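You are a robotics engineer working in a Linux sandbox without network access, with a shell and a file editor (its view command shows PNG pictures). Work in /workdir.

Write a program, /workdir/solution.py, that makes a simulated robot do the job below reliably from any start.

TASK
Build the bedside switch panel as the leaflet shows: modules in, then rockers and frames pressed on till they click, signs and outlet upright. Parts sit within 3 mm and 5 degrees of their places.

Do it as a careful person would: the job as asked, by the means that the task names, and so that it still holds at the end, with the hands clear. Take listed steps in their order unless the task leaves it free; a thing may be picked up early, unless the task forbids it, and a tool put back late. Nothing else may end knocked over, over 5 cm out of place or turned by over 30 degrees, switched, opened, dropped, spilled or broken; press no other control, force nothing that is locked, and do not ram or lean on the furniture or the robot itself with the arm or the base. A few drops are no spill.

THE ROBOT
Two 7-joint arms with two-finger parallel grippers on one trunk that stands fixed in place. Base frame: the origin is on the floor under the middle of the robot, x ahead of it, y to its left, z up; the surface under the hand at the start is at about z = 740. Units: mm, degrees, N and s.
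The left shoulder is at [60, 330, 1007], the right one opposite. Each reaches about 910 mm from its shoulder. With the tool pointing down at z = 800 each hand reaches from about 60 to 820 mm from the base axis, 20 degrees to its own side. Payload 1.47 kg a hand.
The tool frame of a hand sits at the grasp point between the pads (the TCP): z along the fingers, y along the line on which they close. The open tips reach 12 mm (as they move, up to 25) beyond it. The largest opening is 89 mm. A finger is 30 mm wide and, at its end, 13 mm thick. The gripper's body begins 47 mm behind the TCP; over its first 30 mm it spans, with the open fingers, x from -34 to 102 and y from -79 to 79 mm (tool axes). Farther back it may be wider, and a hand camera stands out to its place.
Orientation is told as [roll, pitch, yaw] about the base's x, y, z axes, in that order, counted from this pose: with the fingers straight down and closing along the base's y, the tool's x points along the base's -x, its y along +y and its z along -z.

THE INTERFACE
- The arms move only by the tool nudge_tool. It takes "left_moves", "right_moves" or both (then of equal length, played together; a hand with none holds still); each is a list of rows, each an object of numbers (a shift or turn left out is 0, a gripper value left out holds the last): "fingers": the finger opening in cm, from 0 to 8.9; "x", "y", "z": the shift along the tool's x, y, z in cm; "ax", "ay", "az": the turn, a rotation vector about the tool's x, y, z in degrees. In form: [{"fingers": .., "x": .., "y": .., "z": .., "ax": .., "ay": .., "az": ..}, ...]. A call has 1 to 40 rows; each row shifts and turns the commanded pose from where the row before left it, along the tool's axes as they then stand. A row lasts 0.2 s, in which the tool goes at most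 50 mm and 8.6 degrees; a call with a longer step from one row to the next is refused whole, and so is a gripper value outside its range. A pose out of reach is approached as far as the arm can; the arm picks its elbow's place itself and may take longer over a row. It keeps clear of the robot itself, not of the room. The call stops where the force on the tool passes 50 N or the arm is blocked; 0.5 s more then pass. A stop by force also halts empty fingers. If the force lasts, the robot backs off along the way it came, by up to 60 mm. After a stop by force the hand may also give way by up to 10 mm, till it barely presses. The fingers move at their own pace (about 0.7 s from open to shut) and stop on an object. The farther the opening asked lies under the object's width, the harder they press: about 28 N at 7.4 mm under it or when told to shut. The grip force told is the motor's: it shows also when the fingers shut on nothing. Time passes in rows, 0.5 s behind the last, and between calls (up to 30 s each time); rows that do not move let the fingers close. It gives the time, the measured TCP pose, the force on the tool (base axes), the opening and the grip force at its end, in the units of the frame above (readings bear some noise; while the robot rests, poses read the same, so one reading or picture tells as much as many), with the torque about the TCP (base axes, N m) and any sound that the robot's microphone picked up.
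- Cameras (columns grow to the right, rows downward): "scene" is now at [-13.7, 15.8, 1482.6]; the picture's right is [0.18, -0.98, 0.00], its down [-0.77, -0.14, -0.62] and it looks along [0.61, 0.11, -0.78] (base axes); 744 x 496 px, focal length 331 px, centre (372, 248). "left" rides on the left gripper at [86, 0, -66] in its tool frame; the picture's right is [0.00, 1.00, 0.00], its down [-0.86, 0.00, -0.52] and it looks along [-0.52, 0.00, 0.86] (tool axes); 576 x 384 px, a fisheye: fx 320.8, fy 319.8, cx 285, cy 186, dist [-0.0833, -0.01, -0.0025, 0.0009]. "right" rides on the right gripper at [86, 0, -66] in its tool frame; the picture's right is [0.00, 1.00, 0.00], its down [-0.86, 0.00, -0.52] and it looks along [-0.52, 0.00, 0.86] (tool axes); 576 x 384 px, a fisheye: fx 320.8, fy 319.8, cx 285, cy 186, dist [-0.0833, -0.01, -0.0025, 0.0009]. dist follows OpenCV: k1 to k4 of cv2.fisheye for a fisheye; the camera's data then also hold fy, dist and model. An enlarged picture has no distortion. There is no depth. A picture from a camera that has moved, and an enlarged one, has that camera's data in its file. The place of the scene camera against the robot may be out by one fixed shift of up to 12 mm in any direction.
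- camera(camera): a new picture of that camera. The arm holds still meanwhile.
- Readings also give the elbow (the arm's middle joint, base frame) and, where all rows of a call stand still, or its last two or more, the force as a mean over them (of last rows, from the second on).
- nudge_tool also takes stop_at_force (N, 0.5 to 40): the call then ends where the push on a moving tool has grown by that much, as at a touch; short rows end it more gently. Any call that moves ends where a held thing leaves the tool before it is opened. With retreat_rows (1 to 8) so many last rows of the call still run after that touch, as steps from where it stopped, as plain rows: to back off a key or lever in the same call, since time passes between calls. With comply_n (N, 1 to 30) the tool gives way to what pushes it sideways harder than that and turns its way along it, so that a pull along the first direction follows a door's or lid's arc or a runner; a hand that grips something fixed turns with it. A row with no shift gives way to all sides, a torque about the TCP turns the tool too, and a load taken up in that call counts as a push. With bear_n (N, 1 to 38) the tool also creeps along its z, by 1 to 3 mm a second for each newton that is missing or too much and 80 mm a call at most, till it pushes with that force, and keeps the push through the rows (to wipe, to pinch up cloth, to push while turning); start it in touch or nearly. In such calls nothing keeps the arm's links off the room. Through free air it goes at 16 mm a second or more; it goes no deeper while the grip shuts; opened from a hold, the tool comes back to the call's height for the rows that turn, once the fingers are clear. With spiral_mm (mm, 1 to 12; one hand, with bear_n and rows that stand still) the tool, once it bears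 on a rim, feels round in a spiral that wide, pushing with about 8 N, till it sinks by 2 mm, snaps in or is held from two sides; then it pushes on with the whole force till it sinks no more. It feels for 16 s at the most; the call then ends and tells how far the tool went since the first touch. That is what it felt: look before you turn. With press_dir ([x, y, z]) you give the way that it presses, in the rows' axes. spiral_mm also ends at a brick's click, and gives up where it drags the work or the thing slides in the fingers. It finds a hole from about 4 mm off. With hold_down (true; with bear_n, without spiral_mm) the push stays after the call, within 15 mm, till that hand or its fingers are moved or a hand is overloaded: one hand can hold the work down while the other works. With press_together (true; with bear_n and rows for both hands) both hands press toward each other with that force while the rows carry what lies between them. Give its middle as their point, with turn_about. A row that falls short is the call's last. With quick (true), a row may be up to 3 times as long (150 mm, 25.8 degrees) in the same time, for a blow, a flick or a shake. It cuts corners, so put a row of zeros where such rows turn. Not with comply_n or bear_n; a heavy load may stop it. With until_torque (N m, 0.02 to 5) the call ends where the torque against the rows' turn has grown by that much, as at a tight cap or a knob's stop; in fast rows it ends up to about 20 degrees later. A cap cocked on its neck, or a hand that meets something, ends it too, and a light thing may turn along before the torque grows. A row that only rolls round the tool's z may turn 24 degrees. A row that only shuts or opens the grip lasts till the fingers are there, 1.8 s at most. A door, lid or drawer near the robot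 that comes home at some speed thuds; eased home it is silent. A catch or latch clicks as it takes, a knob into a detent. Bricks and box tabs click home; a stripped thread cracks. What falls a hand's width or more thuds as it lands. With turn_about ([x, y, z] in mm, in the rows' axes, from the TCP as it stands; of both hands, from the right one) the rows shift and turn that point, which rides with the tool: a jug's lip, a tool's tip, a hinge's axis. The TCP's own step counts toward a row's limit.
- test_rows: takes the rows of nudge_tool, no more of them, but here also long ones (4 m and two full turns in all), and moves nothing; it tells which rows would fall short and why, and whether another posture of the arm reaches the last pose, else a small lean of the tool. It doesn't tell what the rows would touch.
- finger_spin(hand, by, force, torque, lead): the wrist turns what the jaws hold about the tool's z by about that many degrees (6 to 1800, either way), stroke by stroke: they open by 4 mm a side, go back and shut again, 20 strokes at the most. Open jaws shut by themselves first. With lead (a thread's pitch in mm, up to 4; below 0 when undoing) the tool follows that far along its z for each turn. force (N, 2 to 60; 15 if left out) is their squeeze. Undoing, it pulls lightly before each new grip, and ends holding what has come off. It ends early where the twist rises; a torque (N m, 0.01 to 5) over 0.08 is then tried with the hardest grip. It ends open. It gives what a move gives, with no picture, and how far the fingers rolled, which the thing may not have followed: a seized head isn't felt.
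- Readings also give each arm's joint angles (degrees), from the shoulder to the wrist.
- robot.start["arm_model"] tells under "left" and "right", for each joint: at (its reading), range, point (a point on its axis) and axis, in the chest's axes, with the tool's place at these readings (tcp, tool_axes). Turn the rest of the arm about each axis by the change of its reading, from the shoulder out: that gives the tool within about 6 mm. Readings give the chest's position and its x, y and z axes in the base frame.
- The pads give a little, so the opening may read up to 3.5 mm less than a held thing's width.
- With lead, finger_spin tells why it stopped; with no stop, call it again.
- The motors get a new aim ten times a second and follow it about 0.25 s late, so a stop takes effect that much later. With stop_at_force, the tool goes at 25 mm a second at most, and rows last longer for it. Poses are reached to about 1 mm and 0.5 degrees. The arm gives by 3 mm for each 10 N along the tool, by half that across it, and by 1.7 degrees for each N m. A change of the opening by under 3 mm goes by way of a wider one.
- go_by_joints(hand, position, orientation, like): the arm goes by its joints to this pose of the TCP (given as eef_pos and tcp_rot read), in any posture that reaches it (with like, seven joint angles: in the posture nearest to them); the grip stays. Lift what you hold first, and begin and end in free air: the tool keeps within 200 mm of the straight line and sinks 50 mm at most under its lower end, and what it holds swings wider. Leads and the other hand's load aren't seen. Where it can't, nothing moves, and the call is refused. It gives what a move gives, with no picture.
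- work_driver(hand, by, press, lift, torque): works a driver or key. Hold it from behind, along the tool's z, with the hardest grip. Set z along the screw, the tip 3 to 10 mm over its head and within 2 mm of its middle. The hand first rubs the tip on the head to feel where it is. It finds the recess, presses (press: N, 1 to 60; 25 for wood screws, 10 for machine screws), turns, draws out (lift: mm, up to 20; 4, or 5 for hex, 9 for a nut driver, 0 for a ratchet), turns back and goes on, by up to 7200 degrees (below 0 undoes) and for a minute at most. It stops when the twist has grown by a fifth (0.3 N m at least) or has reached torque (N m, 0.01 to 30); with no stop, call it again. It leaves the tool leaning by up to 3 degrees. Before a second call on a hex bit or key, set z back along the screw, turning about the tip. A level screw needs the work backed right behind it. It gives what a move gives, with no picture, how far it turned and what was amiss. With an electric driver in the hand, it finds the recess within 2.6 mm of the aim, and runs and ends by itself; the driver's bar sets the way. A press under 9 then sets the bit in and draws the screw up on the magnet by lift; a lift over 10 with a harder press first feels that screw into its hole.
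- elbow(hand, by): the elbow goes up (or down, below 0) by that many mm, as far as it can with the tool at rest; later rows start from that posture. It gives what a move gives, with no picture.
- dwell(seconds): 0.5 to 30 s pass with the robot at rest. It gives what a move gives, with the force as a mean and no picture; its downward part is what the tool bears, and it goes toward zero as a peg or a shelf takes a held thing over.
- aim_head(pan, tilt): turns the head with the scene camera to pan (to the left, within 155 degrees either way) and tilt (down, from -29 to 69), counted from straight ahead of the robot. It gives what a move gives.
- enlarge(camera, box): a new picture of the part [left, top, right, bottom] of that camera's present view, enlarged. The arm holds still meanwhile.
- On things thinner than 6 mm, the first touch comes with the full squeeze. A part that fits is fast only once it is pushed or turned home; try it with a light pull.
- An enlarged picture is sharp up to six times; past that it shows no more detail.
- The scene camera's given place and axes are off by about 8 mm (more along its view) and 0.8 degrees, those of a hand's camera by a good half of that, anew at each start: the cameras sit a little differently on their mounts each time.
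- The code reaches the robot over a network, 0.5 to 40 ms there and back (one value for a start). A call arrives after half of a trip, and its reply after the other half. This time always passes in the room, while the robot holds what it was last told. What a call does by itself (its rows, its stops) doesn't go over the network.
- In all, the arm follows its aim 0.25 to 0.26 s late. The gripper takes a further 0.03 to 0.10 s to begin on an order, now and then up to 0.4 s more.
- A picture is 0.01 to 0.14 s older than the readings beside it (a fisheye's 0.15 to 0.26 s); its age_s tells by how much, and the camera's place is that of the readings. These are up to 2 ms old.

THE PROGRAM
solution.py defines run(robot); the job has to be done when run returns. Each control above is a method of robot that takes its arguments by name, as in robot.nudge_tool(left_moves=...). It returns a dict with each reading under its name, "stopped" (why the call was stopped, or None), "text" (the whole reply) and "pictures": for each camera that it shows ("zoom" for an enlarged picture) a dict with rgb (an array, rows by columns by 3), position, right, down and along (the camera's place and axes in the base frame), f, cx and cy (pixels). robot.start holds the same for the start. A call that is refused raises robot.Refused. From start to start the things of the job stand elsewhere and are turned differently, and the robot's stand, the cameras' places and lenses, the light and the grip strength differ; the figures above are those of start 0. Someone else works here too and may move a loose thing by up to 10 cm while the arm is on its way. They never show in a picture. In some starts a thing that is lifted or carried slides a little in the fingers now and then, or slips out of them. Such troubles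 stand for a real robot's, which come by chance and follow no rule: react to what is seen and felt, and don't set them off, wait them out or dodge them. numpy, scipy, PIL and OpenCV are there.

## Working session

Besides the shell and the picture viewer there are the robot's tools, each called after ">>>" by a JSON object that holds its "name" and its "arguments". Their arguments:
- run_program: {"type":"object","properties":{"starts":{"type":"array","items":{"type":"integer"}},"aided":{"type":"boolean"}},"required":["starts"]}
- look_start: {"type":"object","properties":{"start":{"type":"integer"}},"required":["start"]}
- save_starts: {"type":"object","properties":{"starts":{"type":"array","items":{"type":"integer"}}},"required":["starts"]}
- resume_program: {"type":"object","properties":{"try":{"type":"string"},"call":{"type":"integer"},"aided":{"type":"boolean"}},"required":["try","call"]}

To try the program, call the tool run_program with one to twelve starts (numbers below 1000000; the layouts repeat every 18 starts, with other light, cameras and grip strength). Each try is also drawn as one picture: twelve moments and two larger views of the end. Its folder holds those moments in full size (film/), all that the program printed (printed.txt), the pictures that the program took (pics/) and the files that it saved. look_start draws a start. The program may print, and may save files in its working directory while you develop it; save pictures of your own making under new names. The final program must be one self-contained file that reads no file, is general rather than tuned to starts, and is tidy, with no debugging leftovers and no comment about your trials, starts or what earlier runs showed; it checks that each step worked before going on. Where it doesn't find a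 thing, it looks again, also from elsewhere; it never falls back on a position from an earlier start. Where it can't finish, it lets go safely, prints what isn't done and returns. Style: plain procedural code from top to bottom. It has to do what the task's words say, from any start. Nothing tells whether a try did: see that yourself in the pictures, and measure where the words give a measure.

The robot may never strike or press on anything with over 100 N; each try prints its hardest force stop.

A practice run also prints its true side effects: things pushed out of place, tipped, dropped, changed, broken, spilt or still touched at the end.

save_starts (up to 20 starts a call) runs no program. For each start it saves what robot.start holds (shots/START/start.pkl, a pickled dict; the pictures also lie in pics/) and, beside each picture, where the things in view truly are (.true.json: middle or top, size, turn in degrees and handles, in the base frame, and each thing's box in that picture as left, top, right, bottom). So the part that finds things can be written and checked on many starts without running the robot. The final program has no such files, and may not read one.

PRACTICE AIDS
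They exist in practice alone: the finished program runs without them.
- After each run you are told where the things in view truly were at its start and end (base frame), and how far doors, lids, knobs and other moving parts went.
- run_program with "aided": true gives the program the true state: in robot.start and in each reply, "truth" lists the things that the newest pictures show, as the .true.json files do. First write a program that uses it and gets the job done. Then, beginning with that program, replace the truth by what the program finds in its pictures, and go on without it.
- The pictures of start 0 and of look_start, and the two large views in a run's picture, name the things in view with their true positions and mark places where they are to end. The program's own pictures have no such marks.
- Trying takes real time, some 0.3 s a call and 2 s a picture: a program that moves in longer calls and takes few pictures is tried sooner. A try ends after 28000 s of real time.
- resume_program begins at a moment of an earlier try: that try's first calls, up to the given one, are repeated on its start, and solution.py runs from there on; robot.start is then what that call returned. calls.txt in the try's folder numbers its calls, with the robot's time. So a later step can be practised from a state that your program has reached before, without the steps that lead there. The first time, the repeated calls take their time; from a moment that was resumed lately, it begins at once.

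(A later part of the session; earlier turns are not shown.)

```bash
cd /workdir; ls; wc -l src/*.py; cat dev/build.sh dev/final.sh; cat dev/drop.txt; cat dev/solution_wrap.py; cat dev/wrap.py
```

```text
__pycache__
dev
pics
runs
shots
solution.py
src
start0
  122 src/01_head.py
  114 src/02_models.py
  161 src/03_vision.py
  369 src/04_find.py
  143 src/05_arms.py
  254 src/06_look.py
  276 src/07_plan.py
  344 src/08_handle.py
  165 src/09_job.py
 1948 total
cd /workdir; cat src/0*.py > dev/sol.py; wc -l dev/sol.py
cd /workdir; cat src/0*.py | grep -v '# DEBUG' | python3 -c "
import sys,re
s=sys.stdin.read(); s=re.sub(r'\n{4,}','\n\n\n',s); open('solution.py','w').write(s)"
python3 -m py_compile solution.py; wc -l solution.py
0 0.3
import sys
sys.path.insert(0,'/workdir/dev')
from wrap import run
"""dev wrapper: logs what sol does"""
import sys,pickle,time,traceback,importlib.util,shutil,os
import numpy as np, cv2
cv2.setNumThreads(1)
np.set_printoptions(suppress=True,precision=1,linewidth=200)
def instrument(sol):
    S=sol; Z=S.Z; st=S.Record(job=None,n=0,calls=0,view=None,t0=time.time(),notes=[],cpu=time.process_time())
    log=open('log.txt','w',buffering=1); os.makedirs('v',exist_ok=True)
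    def say(*a): print(f"{st.job.readings['time_s'] if st.job else 0:6.1f} c{st.calls}",*a,file=log)
    def note(*a): say('NOTE',*a); st.notes.append(' '.join(map(str,a)))
    def show(at): return 'None' if at is None else f"{at[:3,3].round(1)} y{S.bearing(at[:3,0]):.0f} u{(at[:3,2]*100).round().astype(int)}"
    def rel(at): return f"{at[:3,3].round(1)} r{S.turn_vector(at).round(1)}"
    def wrap(name,after=None,before=None):
        f=getattr(S,name)
        def g(*a,**k):
            b=before(*a,**k) if before else None
            t=time.process_time(); r=f(*a,**k); st.dt=time.process_time()-t; st.b=b
            if after: after(r,*a,**k)
            return r
        setattr(S,name,g)
    def a_call(r,job,control,**k):
        st.job=job; st.calls+=1
        if job.readings['time_s']>3000 or len(st.notes)>200: raise SystemExit
        ex=[l for l in r['text'].split('\n') if not l.startswith(('left_','right_','chest','time_s','head pan')) and 'joints allow' not in l and l.strip()] if control not in('enlarge','camera') else []
        ex=[e.replace('the force on the tool changed by as much as was asked','TOUCH').split('; the commanded')[0] for e in ex]
        if ex:
            h=job.hand or 'left'; say('   ',control,ex,'F',job.readings[h+'_contact_force'],'op',job.readings[h+'_opening'])
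            if any('limit' in e or 'reach' in e or 'blocked' in e or 'left the' in e or 'thud' in e or 'pop' in e for e in ex): note(ex[-1][:90])
    wrap('call',a_call)
    def snapshot(job): return {k:v for k,v in vars(job).items() if k not in('robot','readings')}
    def keep(view,job,**kw):
        st.n+=1; st.view=st.n
        im=np.nan_to_num(np.exp(view.image)-20).round().clip(0,255).astype(np.uint8)
        pickle.dump(dict(vars(view),image=cv2.imencode('.png',im)[1],job=snapshot(job),**kw),open(f'v/{st.n}.pkl','wb'))
    wrap('hand_view',lambda v,job,hand,spot,*a: keep(v,job,hand=hand,spot=spot,tool=S.tool(job,hand),by=sys._getframe(2).f_code.co_name))
    wrap('head_view',lambda v,job: (keep(v,job,by='head'),say('head view',st.n)))
    def a_locate(r,job,kinds,view,spot,reach,guesses=(),fallen=False):
        say('  locate v',st.view,kinds[0],len(kinds),'reach',reach,'->',getattr(r,'kind',''),show(getattr(r,'at',None)),f'q{r.quality:.2f} a{r.agreement:.2f} {st.dt:.1f}s')
        pickle.dump((st.view,kinds,spot,reach,list(guesses),fallen,view.screens,view.white,r),open('v/locate.pkl','ab'))
    wrap('locate',a_locate)
    def a_stock(r,job,view,fallen):
        say('stock',len(job.loose),'missing',S.missing_kinds(job),f'{st.dt:.0f}s')
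        if fallen or S.missing_kinds(job): note('stock v',st.view,'missing',S.missing_kinds(job))
    wrap('take_stock',a_stock)
    def a_plan(p,job,part,seat,*a):
        if p is None: note('no plan',part.kind,show(part.at),f'{st.dt:.1f}s'); return
        b=lambda at:f"roll{S.posture(p.hand,at)[1]:.0f} tilt{np.degrees(np.arcsin(at[2,0])):.0f}"
        say(' plan',part.kind,p.hand,f'w{p.width:.0f}/{p.opening:.0f}','slim'*bool(p.slim),b(p.grip),'->',b(p.end),'SEAT' if p.rest is None else show(p.rest),f'{st.dt:.1f}s')
    wrap('choose_plan',a_plan)
    wrap('examine',lambda r,job,part,*a: say(' examine',r,part.kind,show(part.at),'moved',(part.at-st.b[1])[:3,3].round(1)) or (not r and note('gone',part.kind,'v',st.view)) or (part.kind!=st.b[0] and note('kind',st.b[0],'is',part.kind)),lambda job,part,*a:(part.kind,part.at))
    wrap('inspect',lambda r,job,hand,part: S.beyond_doubt(r) or note('doubt',part.kind,'v',st.view))
    wrap('go_by_joints',lambda r,job,hand,target,*a: r is None and note('refused',hand,show(target)))
    wrap('travel',lambda r,job,hand,target,*a: r or note('travel failed',hand,show(target)))
    wrap('take',lambda r,job,part,plan: say(' take',r is not None,'off',(S.tool(job,plan.hand)-plan.grip)[:3,3].round(1),'op',S.opening_of(job,plan.hand)) or (r is None and note('take failed',part.kind)))
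    wrap('put_down',lambda r,job,part,seat,plan: say(' put down',part.kind,show(part.at)))
    wrap('lower',lambda r,job,hand,target,*a: say('   lower left',round(r,1),'xy',(S.tool(job,hand)-target)[:2,3].round(1)))
    def a_held(r,view,thing,guess):
        pickle.dump((st.view,[k for k,s in S.SHAPES.items() if s is thing][0],guess,view.screens,r),open('v/held.pkl','ab'))
        st.held=r; say('  held v',st.view,'None' if r is None else rel(S.inverse(guess)@r),f'q{getattr(view,"note",0):.2f}','in tool',None if r is None else (S.inverse(S.tool(st.job,st.job.hand))@r)[:3,3].round(1))
        if r is None or not S.alike(r,guess,5,8): note('held v',st.view,'None' if r is None else rel(S.inverse(guess)@r))
    wrap('sight_held',a_held)
    def a_seat(r,job,view,seat):
        say('  seat','None' if r is None else rel(S.inverse(st.b)@r),f'a{getattr(job,"note",0):.2f}','' if r is None or st.held is None else 'MISS '+rel(S.inverse(r)@st.held)); st.held=None
        if r is None: note('seat not seen v',st.view)
    wrap('sight_seat',a_seat,lambda job,view,seat: job.panel@seat.at)
    wrap('line_up',lambda r,job,hand,part,*a: r is None and note('line_up refused',part.kind))
    wrap('bear',lambda r,job,hand,force,**k: note('spiral' if k else f'bear{force}'))
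    wrap('press_home',lambda r,job,hand,part,seat,plan,place: say('  press',r,rel(S.inverse(place)@S.tool(job,hand)@plan.held)) or (not r and note('press failed',part.kind)))
    wrap('sits_well',lambda r,job,seat: say('  sits',r,rel(job.miss),f'a{job.note:.2f}') or (not r and note('not sitting',seat.kind,'v',st.view)))
    wrap('press_on',lambda r,job,seat: note('press_on',seat.kind,job.snaps-st.b),lambda job,seat: job.snaps)
    wrap('found_seated',lambda r,job,seat: note('found seated',r))
    wrap('mark_dropped',None,lambda job,hand,part: note('DROP',part.kind,show(S.tool(job,hand))))
    wrap('make_room',None,lambda job,part: note('make room',part.kind))
    wrap('fill',lambda r,job,seat: say('== END',seat.kind,S.is_done(job,seat),f'real {time.time()-st.t0:.0f} cpu {time.process_time()-st.cpu:.0f}'),lambda job,seat: say('== FILL',seat.kind,seat.at[0,3].round(1)))
    wrap('get_bearings',lambda r,job: say('bearings',r,show(job.panel),'mat',rel(S.inverse(job.panel)@job.mat) if r else '',{h:rel(job.mount[h]) for h in job.mount},{h:(job.bias[h]@job.panel-job.panel)[:3,3].round(1) for h in job.bias}))
    P,P2=map(float,open('/workdir/dev/drop.txt').read().split()); rng=np.random.default_rng(); own=S.travel
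    def dropping(job,hand,target,load=S.NOTHING):
        if len(load) and sys._getframe(1).f_code.co_name=='put_in' and rng.random()<P:
            w=S.opening_of(job,hand); first,*way=S.route(job,hand,job.aim[hand],target,S.CARRY_HEIGHT+max(S.overhang(job.aim[hand],load),S.overhang(target,load)))
            S.glide(job,hand,first,step=25)
            ps=S.between(hand,first,way[-1],20); d=S.length((way[-1]-first)[:3,3])/20
            k=int(np.clip(20-rng.uniform(15,110)/d,2,19)); S.swing(job,hand,ps[k])
            if S.holding(job,hand,w):
                S.glide(job,hand,ps[min(20,k+max(1,int(45/d)))],step=rng.uniform(8,30),opening=w+6); S.set_fingers(job,hand,max(w-9,2)); note('INJECT')
            return False
        return own(job,hand,target,load)
    S.travel=dropping
    own2=S.line_up
    def slipping(job,hand,part,seat,plan):
        if rng.random()>=P2: return own2(job,hand,part,seat,plan)
        low=rng.random()<.6
        if low and own2(job,hand,part,seat,plan) is None: return None
        if not low: S.glide(job,hand,S.shifted(job.aim[hand],Z*-rng.uniform(0,25)))
        S.set_fingers(job,hand,plan.width+4); S.rise(job,hand,12); S.set_fingers(job,hand,plan.width-7.5); note('INJECT','low' if low else 'high',part.kind)
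    S.line_up=slipping
    return st,say
def run(robot):
    shutil.copy('/workdir/dev/sol.py','sol_used.py')
    spec=importlib.util.spec_from_file_location('sol','sol_used.py'); sol=importlib.util.module_from_spec(spec); spec.loader.exec_module(sol)
    st,say=instrument(sol)
    try: sol.run(robot)
    except SystemExit: say('ABORT'); print('ABORT')
    except Exception: say(traceback.format_exc()); print('CRASH',traceback.format_exc()[-500:])
    open('notes.txt','w').write('; '.join(st.notes)+'\n')
    print(f'real {time.time()-st.t0:.0f} cpu {time.process_time()-st.cpu:.0f};','; '.join(st.notes)[:60])
```

```bash
cd /workdir; cat src/01*.py src/02*.py src/03*.py
```

```text
"""Builds the bedside switch panel: modules in, then rockers, then frames pressed on.

The head camera finds the panel and the parts. The hand cameras, calibrated on the panel, measure
each part before it is gripped, in the fingers over its place, and again once it is in. A part
that leans, lies, is hemmed in or is out of one hand's reach is first put down on a free spot.

Units are mm, degrees, N and s; a pose is a 4 x 4 matrix. The axes of the panel and of each part
are: x to the right, y toward the upper edge, z out of the face.
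"""
import itertools
import math
from types import SimpleNamespace as Record

import cv2
import numpy as np
from numpy.lib.stride_tricks import sliding_window_view
from scipy.optimize import least_squares
from scipy.spatial import ConvexHull
from scipy.spatial.transform import Rotation


# ---------------------------------------------------------------- geometry

X, Y, Z = np.eye(3)
CORNERS = np.array(list(itertools.product((0, 1), repeat=3)))


def changed(record, **fields):
    return Record(**{**vars(record), **fields})


def among(record, records):
    return any(one is record for one in records)


def turn(vector):
    return cv2.Rodrigues(np.radians(np.asarray(vector, float)))[0]


def turn_vector(axes):
    return Rotation.from_matrix(axes[:3, :3]).as_rotvec(degrees=True)


def pose(place=(0, 0, 0), axes=np.eye(3)):
    result = np.eye(4)
    result[:3, :3], result[:3, 3] = axes[:3, :3], place
    return result


def inverse(at):
    return pose(-at[:3, :3].T @ at[:3, 3], at[:3, :3].T)


def moved(at, points):
    return points @ at[:3, :3].T + at[:3, 3]


def shifted(at, by):
    return pose(at[:3, 3] + by, at)


def length(vectors):
    return np.linalg.norm(vectors, axis=-1)


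def wrapped(angle):
    return (angle + 180) % 360 - 180


def bearing(vector):
    return math.degrees(math.atan2(vector[1], vector[0]))


def angle_between(first, second):
    return math.degrees(math.atan2(length(np.cross(first, second)), np.dot(first, second)))


def alike(first, second, distance, angle):
    return length((first - second)[:3, 3]) < distance and length(turn_vector(inverse(first) @ second)) < angle


def turn_between(first, second):
    """The shortest turn, as a vector, that takes one direction to another."""
    axis = np.cross(first, second) + 1e-9 * np.cross(first, (1, 2, 3))
    return axis / length(axis) * angle_between(first, second)


def distinct(poses, count, distance, angle):
    """The first so many poses that are not like an earlier one."""
    chosen = []
    for at in poses:
        if len(chosen) < count and not any(alike(at, other, distance, angle) for other in chosen):
            chosen.append(at)
    return chosen


def block(width, depth, low, high, x=0.0, y=0.0):
    """A box along the axes, as its lowest and highest corner."""
    return np.array([[x - width / 2, y - depth / 2, low], [x + width / 2, y + depth / 2, high]])


def corners(blocks):
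    return np.reshape(blocks, (-1, 2, 3))[:, CORNERS, [0, 1, 2]].reshape(-1, 3)


def edges(*blocks):
    """The edges of boxes or flat rectangles, each as its two ends."""
    pairs = [(a, b) for a in range(8) for b in range(a) if a ^ b in (1, 2, 4)]
    found = np.unique(np.concatenate([corners(one)[pairs] for one in blocks]), axis=0)
    return found[length(found[:, 0] - found[:, 1]) > 0]


def hidden(points, eyes, blocks):
    """For each eye, which of the points lie behind one of the blocks."""
    points = np.ascontiguousarray(points.T[:, None], np.float32)
    paces = 1 / (np.ascontiguousarray(np.reshape(eyes, (-1, 3)).T[..., None], np.float32) - points + 1e-6)
    result = np.zeros(paces.shape[1:], bool)
    for low, high in np.asarray(blocks, np.float32)[..., None, None]:
        first, second = (low + 0.02 - points) * paces, (high - 0.02 - points) * paces
        enter, leave = np.minimum(first, second).max(0), np.maximum(first, second).min(0)
        result |= (enter < leave) & (leave > 0) & (enter < 1)
    return result if np.ndim(eyes) > 1 else result[0]


# ---------------------------------------------------------------- the things and the leaflet's plan

TABLE_TOP, MAT_TOP, PANEL_TOP = 740.0, 750.0, 778.0
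BAYS = (-133.5, -44.5, 44.5, 133.5)


def shape(painted, lines, spacing=4.0):
    """A thing to look for: sample points along its lines and on the faces of its painted blocks."""
    points, ways, shares = [], [], []
    for start, end in lines:
        size = length(end - start)
        count = max(1, round(size / spacing))
        points += [start + (end - start) * (k + 0.5) / count for k in range(count)]
        ways += [(end - start) / size] * count
        shares += [size / count] * count
    spots, facings, paints = [], [], []
    for paint, (low, high) in painted:
        for axis, side in itertools.product(range(3), (0, 1)) if paint else ():
            size = np.where(np.arange(3) == axis, 1, high - low)
            counts = np.ceil(size / (1.6 * spacing)).astype(int)
            if size.min() >= 1:
                grid = low + (np.indices(counts).reshape(3, -1).T + 0.5) / counts * size
                grid[:, axis] = (low, high)[side][axis]
                spots += list(grid)
                facings += [np.eye(3)[axis] * size.prod() / len(grid)] * len(grid)
                paints += [PAINTS.index(paint)] * len(grid)
    blocks = np.array([one for _, one in painted]).reshape(-1, 2, 3)
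    return Record(blocks=blocks, corners=corners(blocks), points=np.array(points), ways=np.array(ways),
                  shares=np.array(shares), spots=np.reshape(spots, (-1, 3)),
                  facings=np.reshape(facings, (-1, 3)), paints=np.array(paints, int))


def part_shape(family, painted, lines, hull, grip, bars=()):
    """A part also has a hull; handles, which are blocks of it with an axis along which fingers can close on them;
    and rests, which are the directions in it that point up as it lies on level ground."""
    result = shape(painted, lines)
    result.family, result.hull, result.handles = family, np.array(hull), [(grip, 1), (grip, 0), *bars]
    result.middle = np.array([0, 0, result.hull[:, 1, 2].max() / 2])
    result.rests = -np.unique(ConvexHull(corners(hull)).equations[:, :3].round(2), axis=0)
    return result


def switch_module(width):
    body, flange, toggle = block(width - 2.6, 41.4, 0, 22.1), block(width, 48.5, 22.1, 29.7), block(8, 13.6, 29.7, 34)
    return part_shape("module", [("grey", body), ("grey", flange), ("cream", toggle)],
                      edges(body, flange, toggle), [body, flange, toggle], flange)


def outlet_module():
    body, face = block(56.7, 41.4, 0, 22.3), block(59.9, 50, 22.3, 36)
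    slots = [block(2.5, 8.5, 36, 36, 0, -2)] + [block(4.5, 7, 36, 36, x, 13) for x in (-7.5, 7.5)]
    slants = [[[side * 6 + gap, -10, 36], [side * 10 + gap, -17.5, 36]] for side in (-1, 1) for gap in (-1.3, 1.3)]
    holes = [("dark", one + [[0, 0, 0], [0, 0, 0.1]]) for one in slots]
    return part_shape("outlet", [("grey", body), ("white", face)] + holes,
                      np.concatenate([edges(body, face, *slots), slants]), [body, face], face)


def rocker(width, colour):
    plate, sign, dash = block(width, 50, 0, 8), block(width, 38, 7.8, 8, 0, 6), block(width / 2, 3, 7.8, 8, 0, -19.1)
    border = [[[-width / 2, -13, 8], [width / 2, -13, 8]]]
    prints = edges(block(width / 2, 3, 8, 8, 0, -19.1), block(9, 15, 0, 0))
    return part_shape("rocker", [("white", block(width, 50, 0, 7.9)), (colour, sign), ("dark", dash)],
                      np.concatenate([edges(plate), border, prints]), [plate], plate)


def cover_frame():
    bars = [block(85.8, 17.15, 0, 12, 0, y) for y in (-34.325, 34.325)]
    bars += [block(12.2, 51.5, 0, 12, x) for x in (-36.8, 36.8)]
    outside = block(85.8, 85.8, 0, 12)
    return part_shape("frame", [("white", bar) for bar in bars], edges(outside, block(61.4, 51.5, 0, 12)),
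                      bars, outside, zip(bars, (1, 1, 0, 0)))


PAINTS = ("grey", "cream", "white", "dark", "red", "green", "blue", "orange", "yellow", "purple")
SHAPES = {
    "wide module": switch_module(29.05), "narrow module": switch_module(19.05), "outlet": outlet_module(),
    "red rocker": rocker(29.5, "red"), "green rocker": rocker(29.5, "green"), "blue rocker": rocker(29.5, "blue"),
    "orange rocker": rocker(29.5, "orange"), "yellow rocker": rocker(19.5, "yellow"),
    "purple rocker": rocker(19.5, "purple"), "frame": cover_frame()}

PANEL_BODY = block(398.7, 119.2, -28, 0)
PANEL_WALLS = np.array([block(398.7, 119.2, -28, -22)] + [block(398.7, 37, -28, 0, 0, y) for y in (-41.1, 41.1)]
                       + [block(29, 119.2, -28, 0, x) for x in (-184, -89, 0, 89, 184)])
RAILS = [block(72, 15.3, 0, 0, x, y) for x in BAYS for y in (-30.25, 30.25)]
LABEL = block(90, 11, 0, 0, 0, -51.8)
PANEL = shape([(None, PANEL_BODY)], edges(*RAILS, LABEL, block(398.7, 119.2, 0, 0)))
MAT_BODY = block(778, 315.6, -10, 0)
TABLE_AREA = block(1000, 540, -10, -10, -60, 68)
MAT = shape([], edges(block(778, 315.6, 0, 0), block(768, 305.6, 0, 0)), 10)
LEAFLET_BODY, LEAFLET_LEAN = block(423, 302, -6, 0, 0, 151), 60
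LEAFLET = shape([], edges(block(423, 302, 0, 0, 0, 151)), 8)
LEAFLET_FOOT = shape([], np.array([[[-211.5, 0, 0], [211.5, 0, 0]]]
                                  + [[[x, 0, 0], [x, 120, 0]] for x in (-211.5, 211.5)]))


def seat_for(kind, x, offset=0.0):
    """A part's place in the panel, the height from which it is guided, and how far off its middle it is
    gripped, so that the fingers pass the neighbour that is already in."""
    family = SHAPES[kind].family
    depth, rim = {"module": (-22, 0), "outlet": (-22, 0), "rocker": (8, 12), "frame": (0, 16)}[family]
    return Record(kind=kind, at=pose((x, 0, depth)), guided=rim - depth, offset=offset,
                  clicks=family in ("rocker", "frame"))


WIDE_PLACES = [(bay + x, offset) for bay in BAYS[:2] for x, offset in ((-15.2, 0), (15.2, 4.5))]
NARROW_PLACES = [(BAYS[2], 0), (BAYS[2] - 20.3, -9), (BAYS[2] + 20.3, 9)]
LEAFLET_STEPS = [
    [seat_for("wide module", *place) for place in WIDE_PLACES],
    [seat_for("outlet", BAYS[3])] + [seat_for("narrow module", *place) for place in NARROW_PLACES],
    [seat_for(colour + " rocker", *place) for colour, place in zip(("red", "green", "blue", "orange"), WIDE_PLACES)],
    [seat_for(colour + " rocker", *place) for colour, place in zip(("yellow", "yellow", "purple"), NARROW_PLACES)],
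    [seat_for("frame", bay) for bay in BAYS]]


# ---------------------------------------------------------------- pictures

DOWNWARD = np.diag([1.0, -1.0, -1.0])
MAP_SCALE = 1.5


def logarithm(rgb):
    return np.log(rgb.astype(np.float32) + 20)


def view_of(picture):
    """A picture with its pinhole camera. It is kept as logarithms, so that shade only adds a constant.

    Screens are blocks that hide part of it; backdrops are known things on which something may lie."""
    u, _, v = np.linalg.svd(np.array([picture["right"], picture["down"], picture["along"]]).T)
    return Record(image=logarithm(picture["rgb"]), eye=pose(picture["position"], u @ v), f=picture["f"],
                  centre=np.array([picture["cx"], picture["cy"]]) - 0.5, screens=[], backdrops=[], white=np.zeros(3))


def project(view, points):
    local = (points - view.eye[:3, 3]) @ view.eye[:3, :3]
    return local[..., :2] / np.maximum(local[..., 2:], 1e-3) * view.f + view.centre


def rays(view, pixels):
    local = np.concatenate([(pixels - view.centre) / view.f, np.ones_like(pixels[..., :1])], -1)
    return local @ view.eye[:3, :3].T


def on_level(view, pixels, level):
    ways = rays(view, np.asarray(pixels, float))
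    return view.eye[:3, 3] + ways * (level - view.eye[2, 3]) / ways[..., 2:]


def lens(view):
    return np.array([[view.f, 0, view.centre[0]], [0, view.f, view.centre[1]], [0, 0, 1]])


def redrawn(view, axes, f, centre, size):
    """The view as another camera at the same place would see it; not a number where it shows nothing."""
    result = changed(view, eye=pose(view.eye[:3, 3], axes), f=f, centre=np.asarray(centre, float))
    warp = lens(result) @ axes.T @ view.eye[:3, :3] @ np.linalg.inv(lens(view))
    result.image = cv2.warpPerspective(view.image, warp, tuple(int(n) for n in size), borderValue=(np.nan,) * 3)
    return result


def from_above(view, middle, reach, scale=MAP_SCALE):
    """The view redrawn so that the level plane through the middle shows true to scale."""
    offset = (middle - view.eye[:3, 3]) @ DOWNWARD
    half = np.ceil(np.broadcast_to(reach, 2) * scale)
    fineness = view.f / length(offset) / scale
    if fineness > 1.5:
        view = changed(view, image=cv2.GaussianBlur(view.image, (0, 0), 0.35 * fineness))
    return redrawn(view, DOWNWARD, scale * offset[2], half - scale * offset[:2], 2 * half + 1)


def stitched(whole, tiles):
    """One sharp view from enlarged tiles, each brought to the exposure of the whole picture."""
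    f = tiles[0].f
    centres = np.array([tile.centre * f / tile.f for tile in tiles])
    centre = centres.max(0)
    size = centre - centres.min(0) + tiles[0].image.shape[1::-1]
    result = redrawn(whole, whole.eye[:3, :3], f, centre, size)
    for tile in tiles:
        image = redrawn(tile, whole.eye[:3, :3], f, centre, size).image
        own, wanted = (np.exp(one[::4, ::4, 1]) - 20 for one in (image, result.image))
        lit = (own > 40) & (own < 245) & (wanted > 0)
        gain = float(np.median(wanted[lit] / own[lit])) if lit.any() else 1.0
        np.copyto(result.image, logarithm((np.exp(image) - 20) * gain), where=np.isfinite(image))
    return result


def sample(image, pixels):
    pixels = pixels.astype(np.float32)
    return cv2.remap(image, pixels[..., 0], pixels[..., 1], cv2.INTER_LINEAR, borderValue=(np.nan,) * 3)


def in_sight(view, thing, at, points):
    """Which of a thing's points neither the thing itself nor a screen or a backdrop hides."""
    eye = view.eye[:3, 3]
    clear = ~hidden(points, moved(inverse(at), eye), thing.blocks)
    for place, blocks in view.screens + [(place, one.blocks) for place, one in view.backdrops]:
        clear &= ~hidden(moved(inverse(place) @ at, points), moved(inverse(place), eye), blocks)
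    return clear


def match_edges(view, thing, at, radius):
    """Pairs a thing's edge points with the picture's nearest edges, at most a radius (mm) away.

    Gives the points, the normals of the planes through the camera and those edges, and weights."""
    clear = in_sight(view, thing, at, thing.points)
    points, ways, shares = thing.points[clear], thing.ways[clear], thing.shares[clear]
    if len(points) == 0:
        return points, points, shares
    pixels = project(view, moved(at, points))
    along = project(view, moved(at, points + ways)) - pixels
    scales = view.f / length(moved(at, points) - view.eye[:3, 3])
    along /= length(along)[:, None] + 1e-9
    across = along[:, ::-1] * [1, -1]
    spans = np.maximum(radius * scales, 2.0)
    steps = np.arange(-math.ceil(min(spans.max(), 40)) - 3, math.ceil(min(spans.max(), 40)) + 3.1, 0.5)
    lines = pixels[:, None] + steps[:, None] * across[:, None]
    strides = (along * np.maximum(0.4 * scales, 0.8)[:, None])[:, None]
    profiles = np.mean([sample(view.image, lines + k * strides) for k in (-2, -1, 0, 1, 2)], axis=0)
    slope = np.gradient(np.exp(-0.5 * (np.arange(-5, 6) / 1.6) ** 2) / 4)[None]
    strengths = np.nan_to_num(length(cv2.filter2D(profiles, -1, slope))) * 2
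    peaks = (strengths > np.roll(strengths, 1, 1)) & (strengths >= np.roll(strengths, -1, 1))
    peaks &= (np.abs(steps) <= spans[:, None]) & (strengths > 0.012)
    merits = peaks * np.sqrt(np.minimum(strengths, 0.25)) * np.exp(-(steps / spans[:, None]) ** 2)
    best, rows = merits.argmax(1), np.arange(len(points))
    before, peak, after = (strengths[rows, best + k] for k in (-1, 0, 1))
    offsets = steps[best] + 0.25 * (before - after) / np.minimum(before - 2 * peak + after, -1e-9)
    found = merits[rows, best] > 0
    spots = (pixels + offsets[:, None] * across)[found]
    normals = np.cross(rays(view, spots), rays(view, spots + along[found]))
    return points[found], normals / length(normals)[:, None], (shares * np.minimum(peak / 0.06, 1))[found]


def fit(thing, guess, views, radii, spread, anchor=np.eye(4), level=None):
    """Moves a thing from a guessed pose till its edges lie on those of the views.

    The spread tells how far it may shift and turn along the axes of the anchor, a pose in the thing's
    frame. A level (height, spread) tells where its lowest corner rests."""
    base, state = guess @ anchor, np.zeros(6)
    spread = np.asarray(spread, float)
    at = guess
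    for radius in radii:
        matches = [(view.eye[:3, 3], view.f, *match_edges(view, thing, at, radius)) for view in views]
        for _ in range(3):
            pivot = moved(at, anchor[:3, 3])
            rows, misses = [np.diag(1 / spread)], [state / spread]
            for eye, f, points, normals, weights in matches:
                places = moved(at, points)
                miss = ((places - eye) * normals).sum(1)
                noise = np.maximum(radius / 3, 0.6 * length(places - eye) / f)
                weights = np.sqrt(weights / 8 / (1 + (miss / noise) ** 2) ** 2) / noise
                rows.append(levers(base, places - pivot, normals) * weights[:, None])
                misses.append(miss * weights)
            if level:
                places = moved(at, thing.corners)
                lowest = places[places[:, 2] < places[:, 2].min() + 1.5].mean(0)
                rows.append(levers(base, (lowest - pivot)[None], Z[None]) / level[1])
                misses.append([(places[:, 2].min() - level[0]) / level[1]])
            state -= np.linalg.lstsq(np.concatenate(rows), np.concatenate(misses), rcond=None)[0]
            at = base @ pose(state[:3], turn(state[3:])) @ inverse(anchor)
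    return at


def levers(axes, arms, normals):
    """How fast points leave their planes as a thing shifts along the axes and turns about them."""
    return np.hstack([normals @ axes[:3, :3], np.radians(np.cross(arms, normals) @ axes[:3, :3])])


def agreement(view, thing, at, within):
    """The share of a thing's edges in sight that the picture shows at their place."""
    points, normals, weights = match_edges(view, thing, at, 1.5 * within)
    close = np.abs(((moved(at, points) - view.eye[:3, 3]) * normals).sum(1)) < within
    shown = np.isfinite(sample(view.image, project(view, moved(at, thing.points))[None])[0, :, 0])
    return weights[close].sum() / max(thing.shares[shown & in_sight(view, thing, at, thing.points)].sum(), 40)
```

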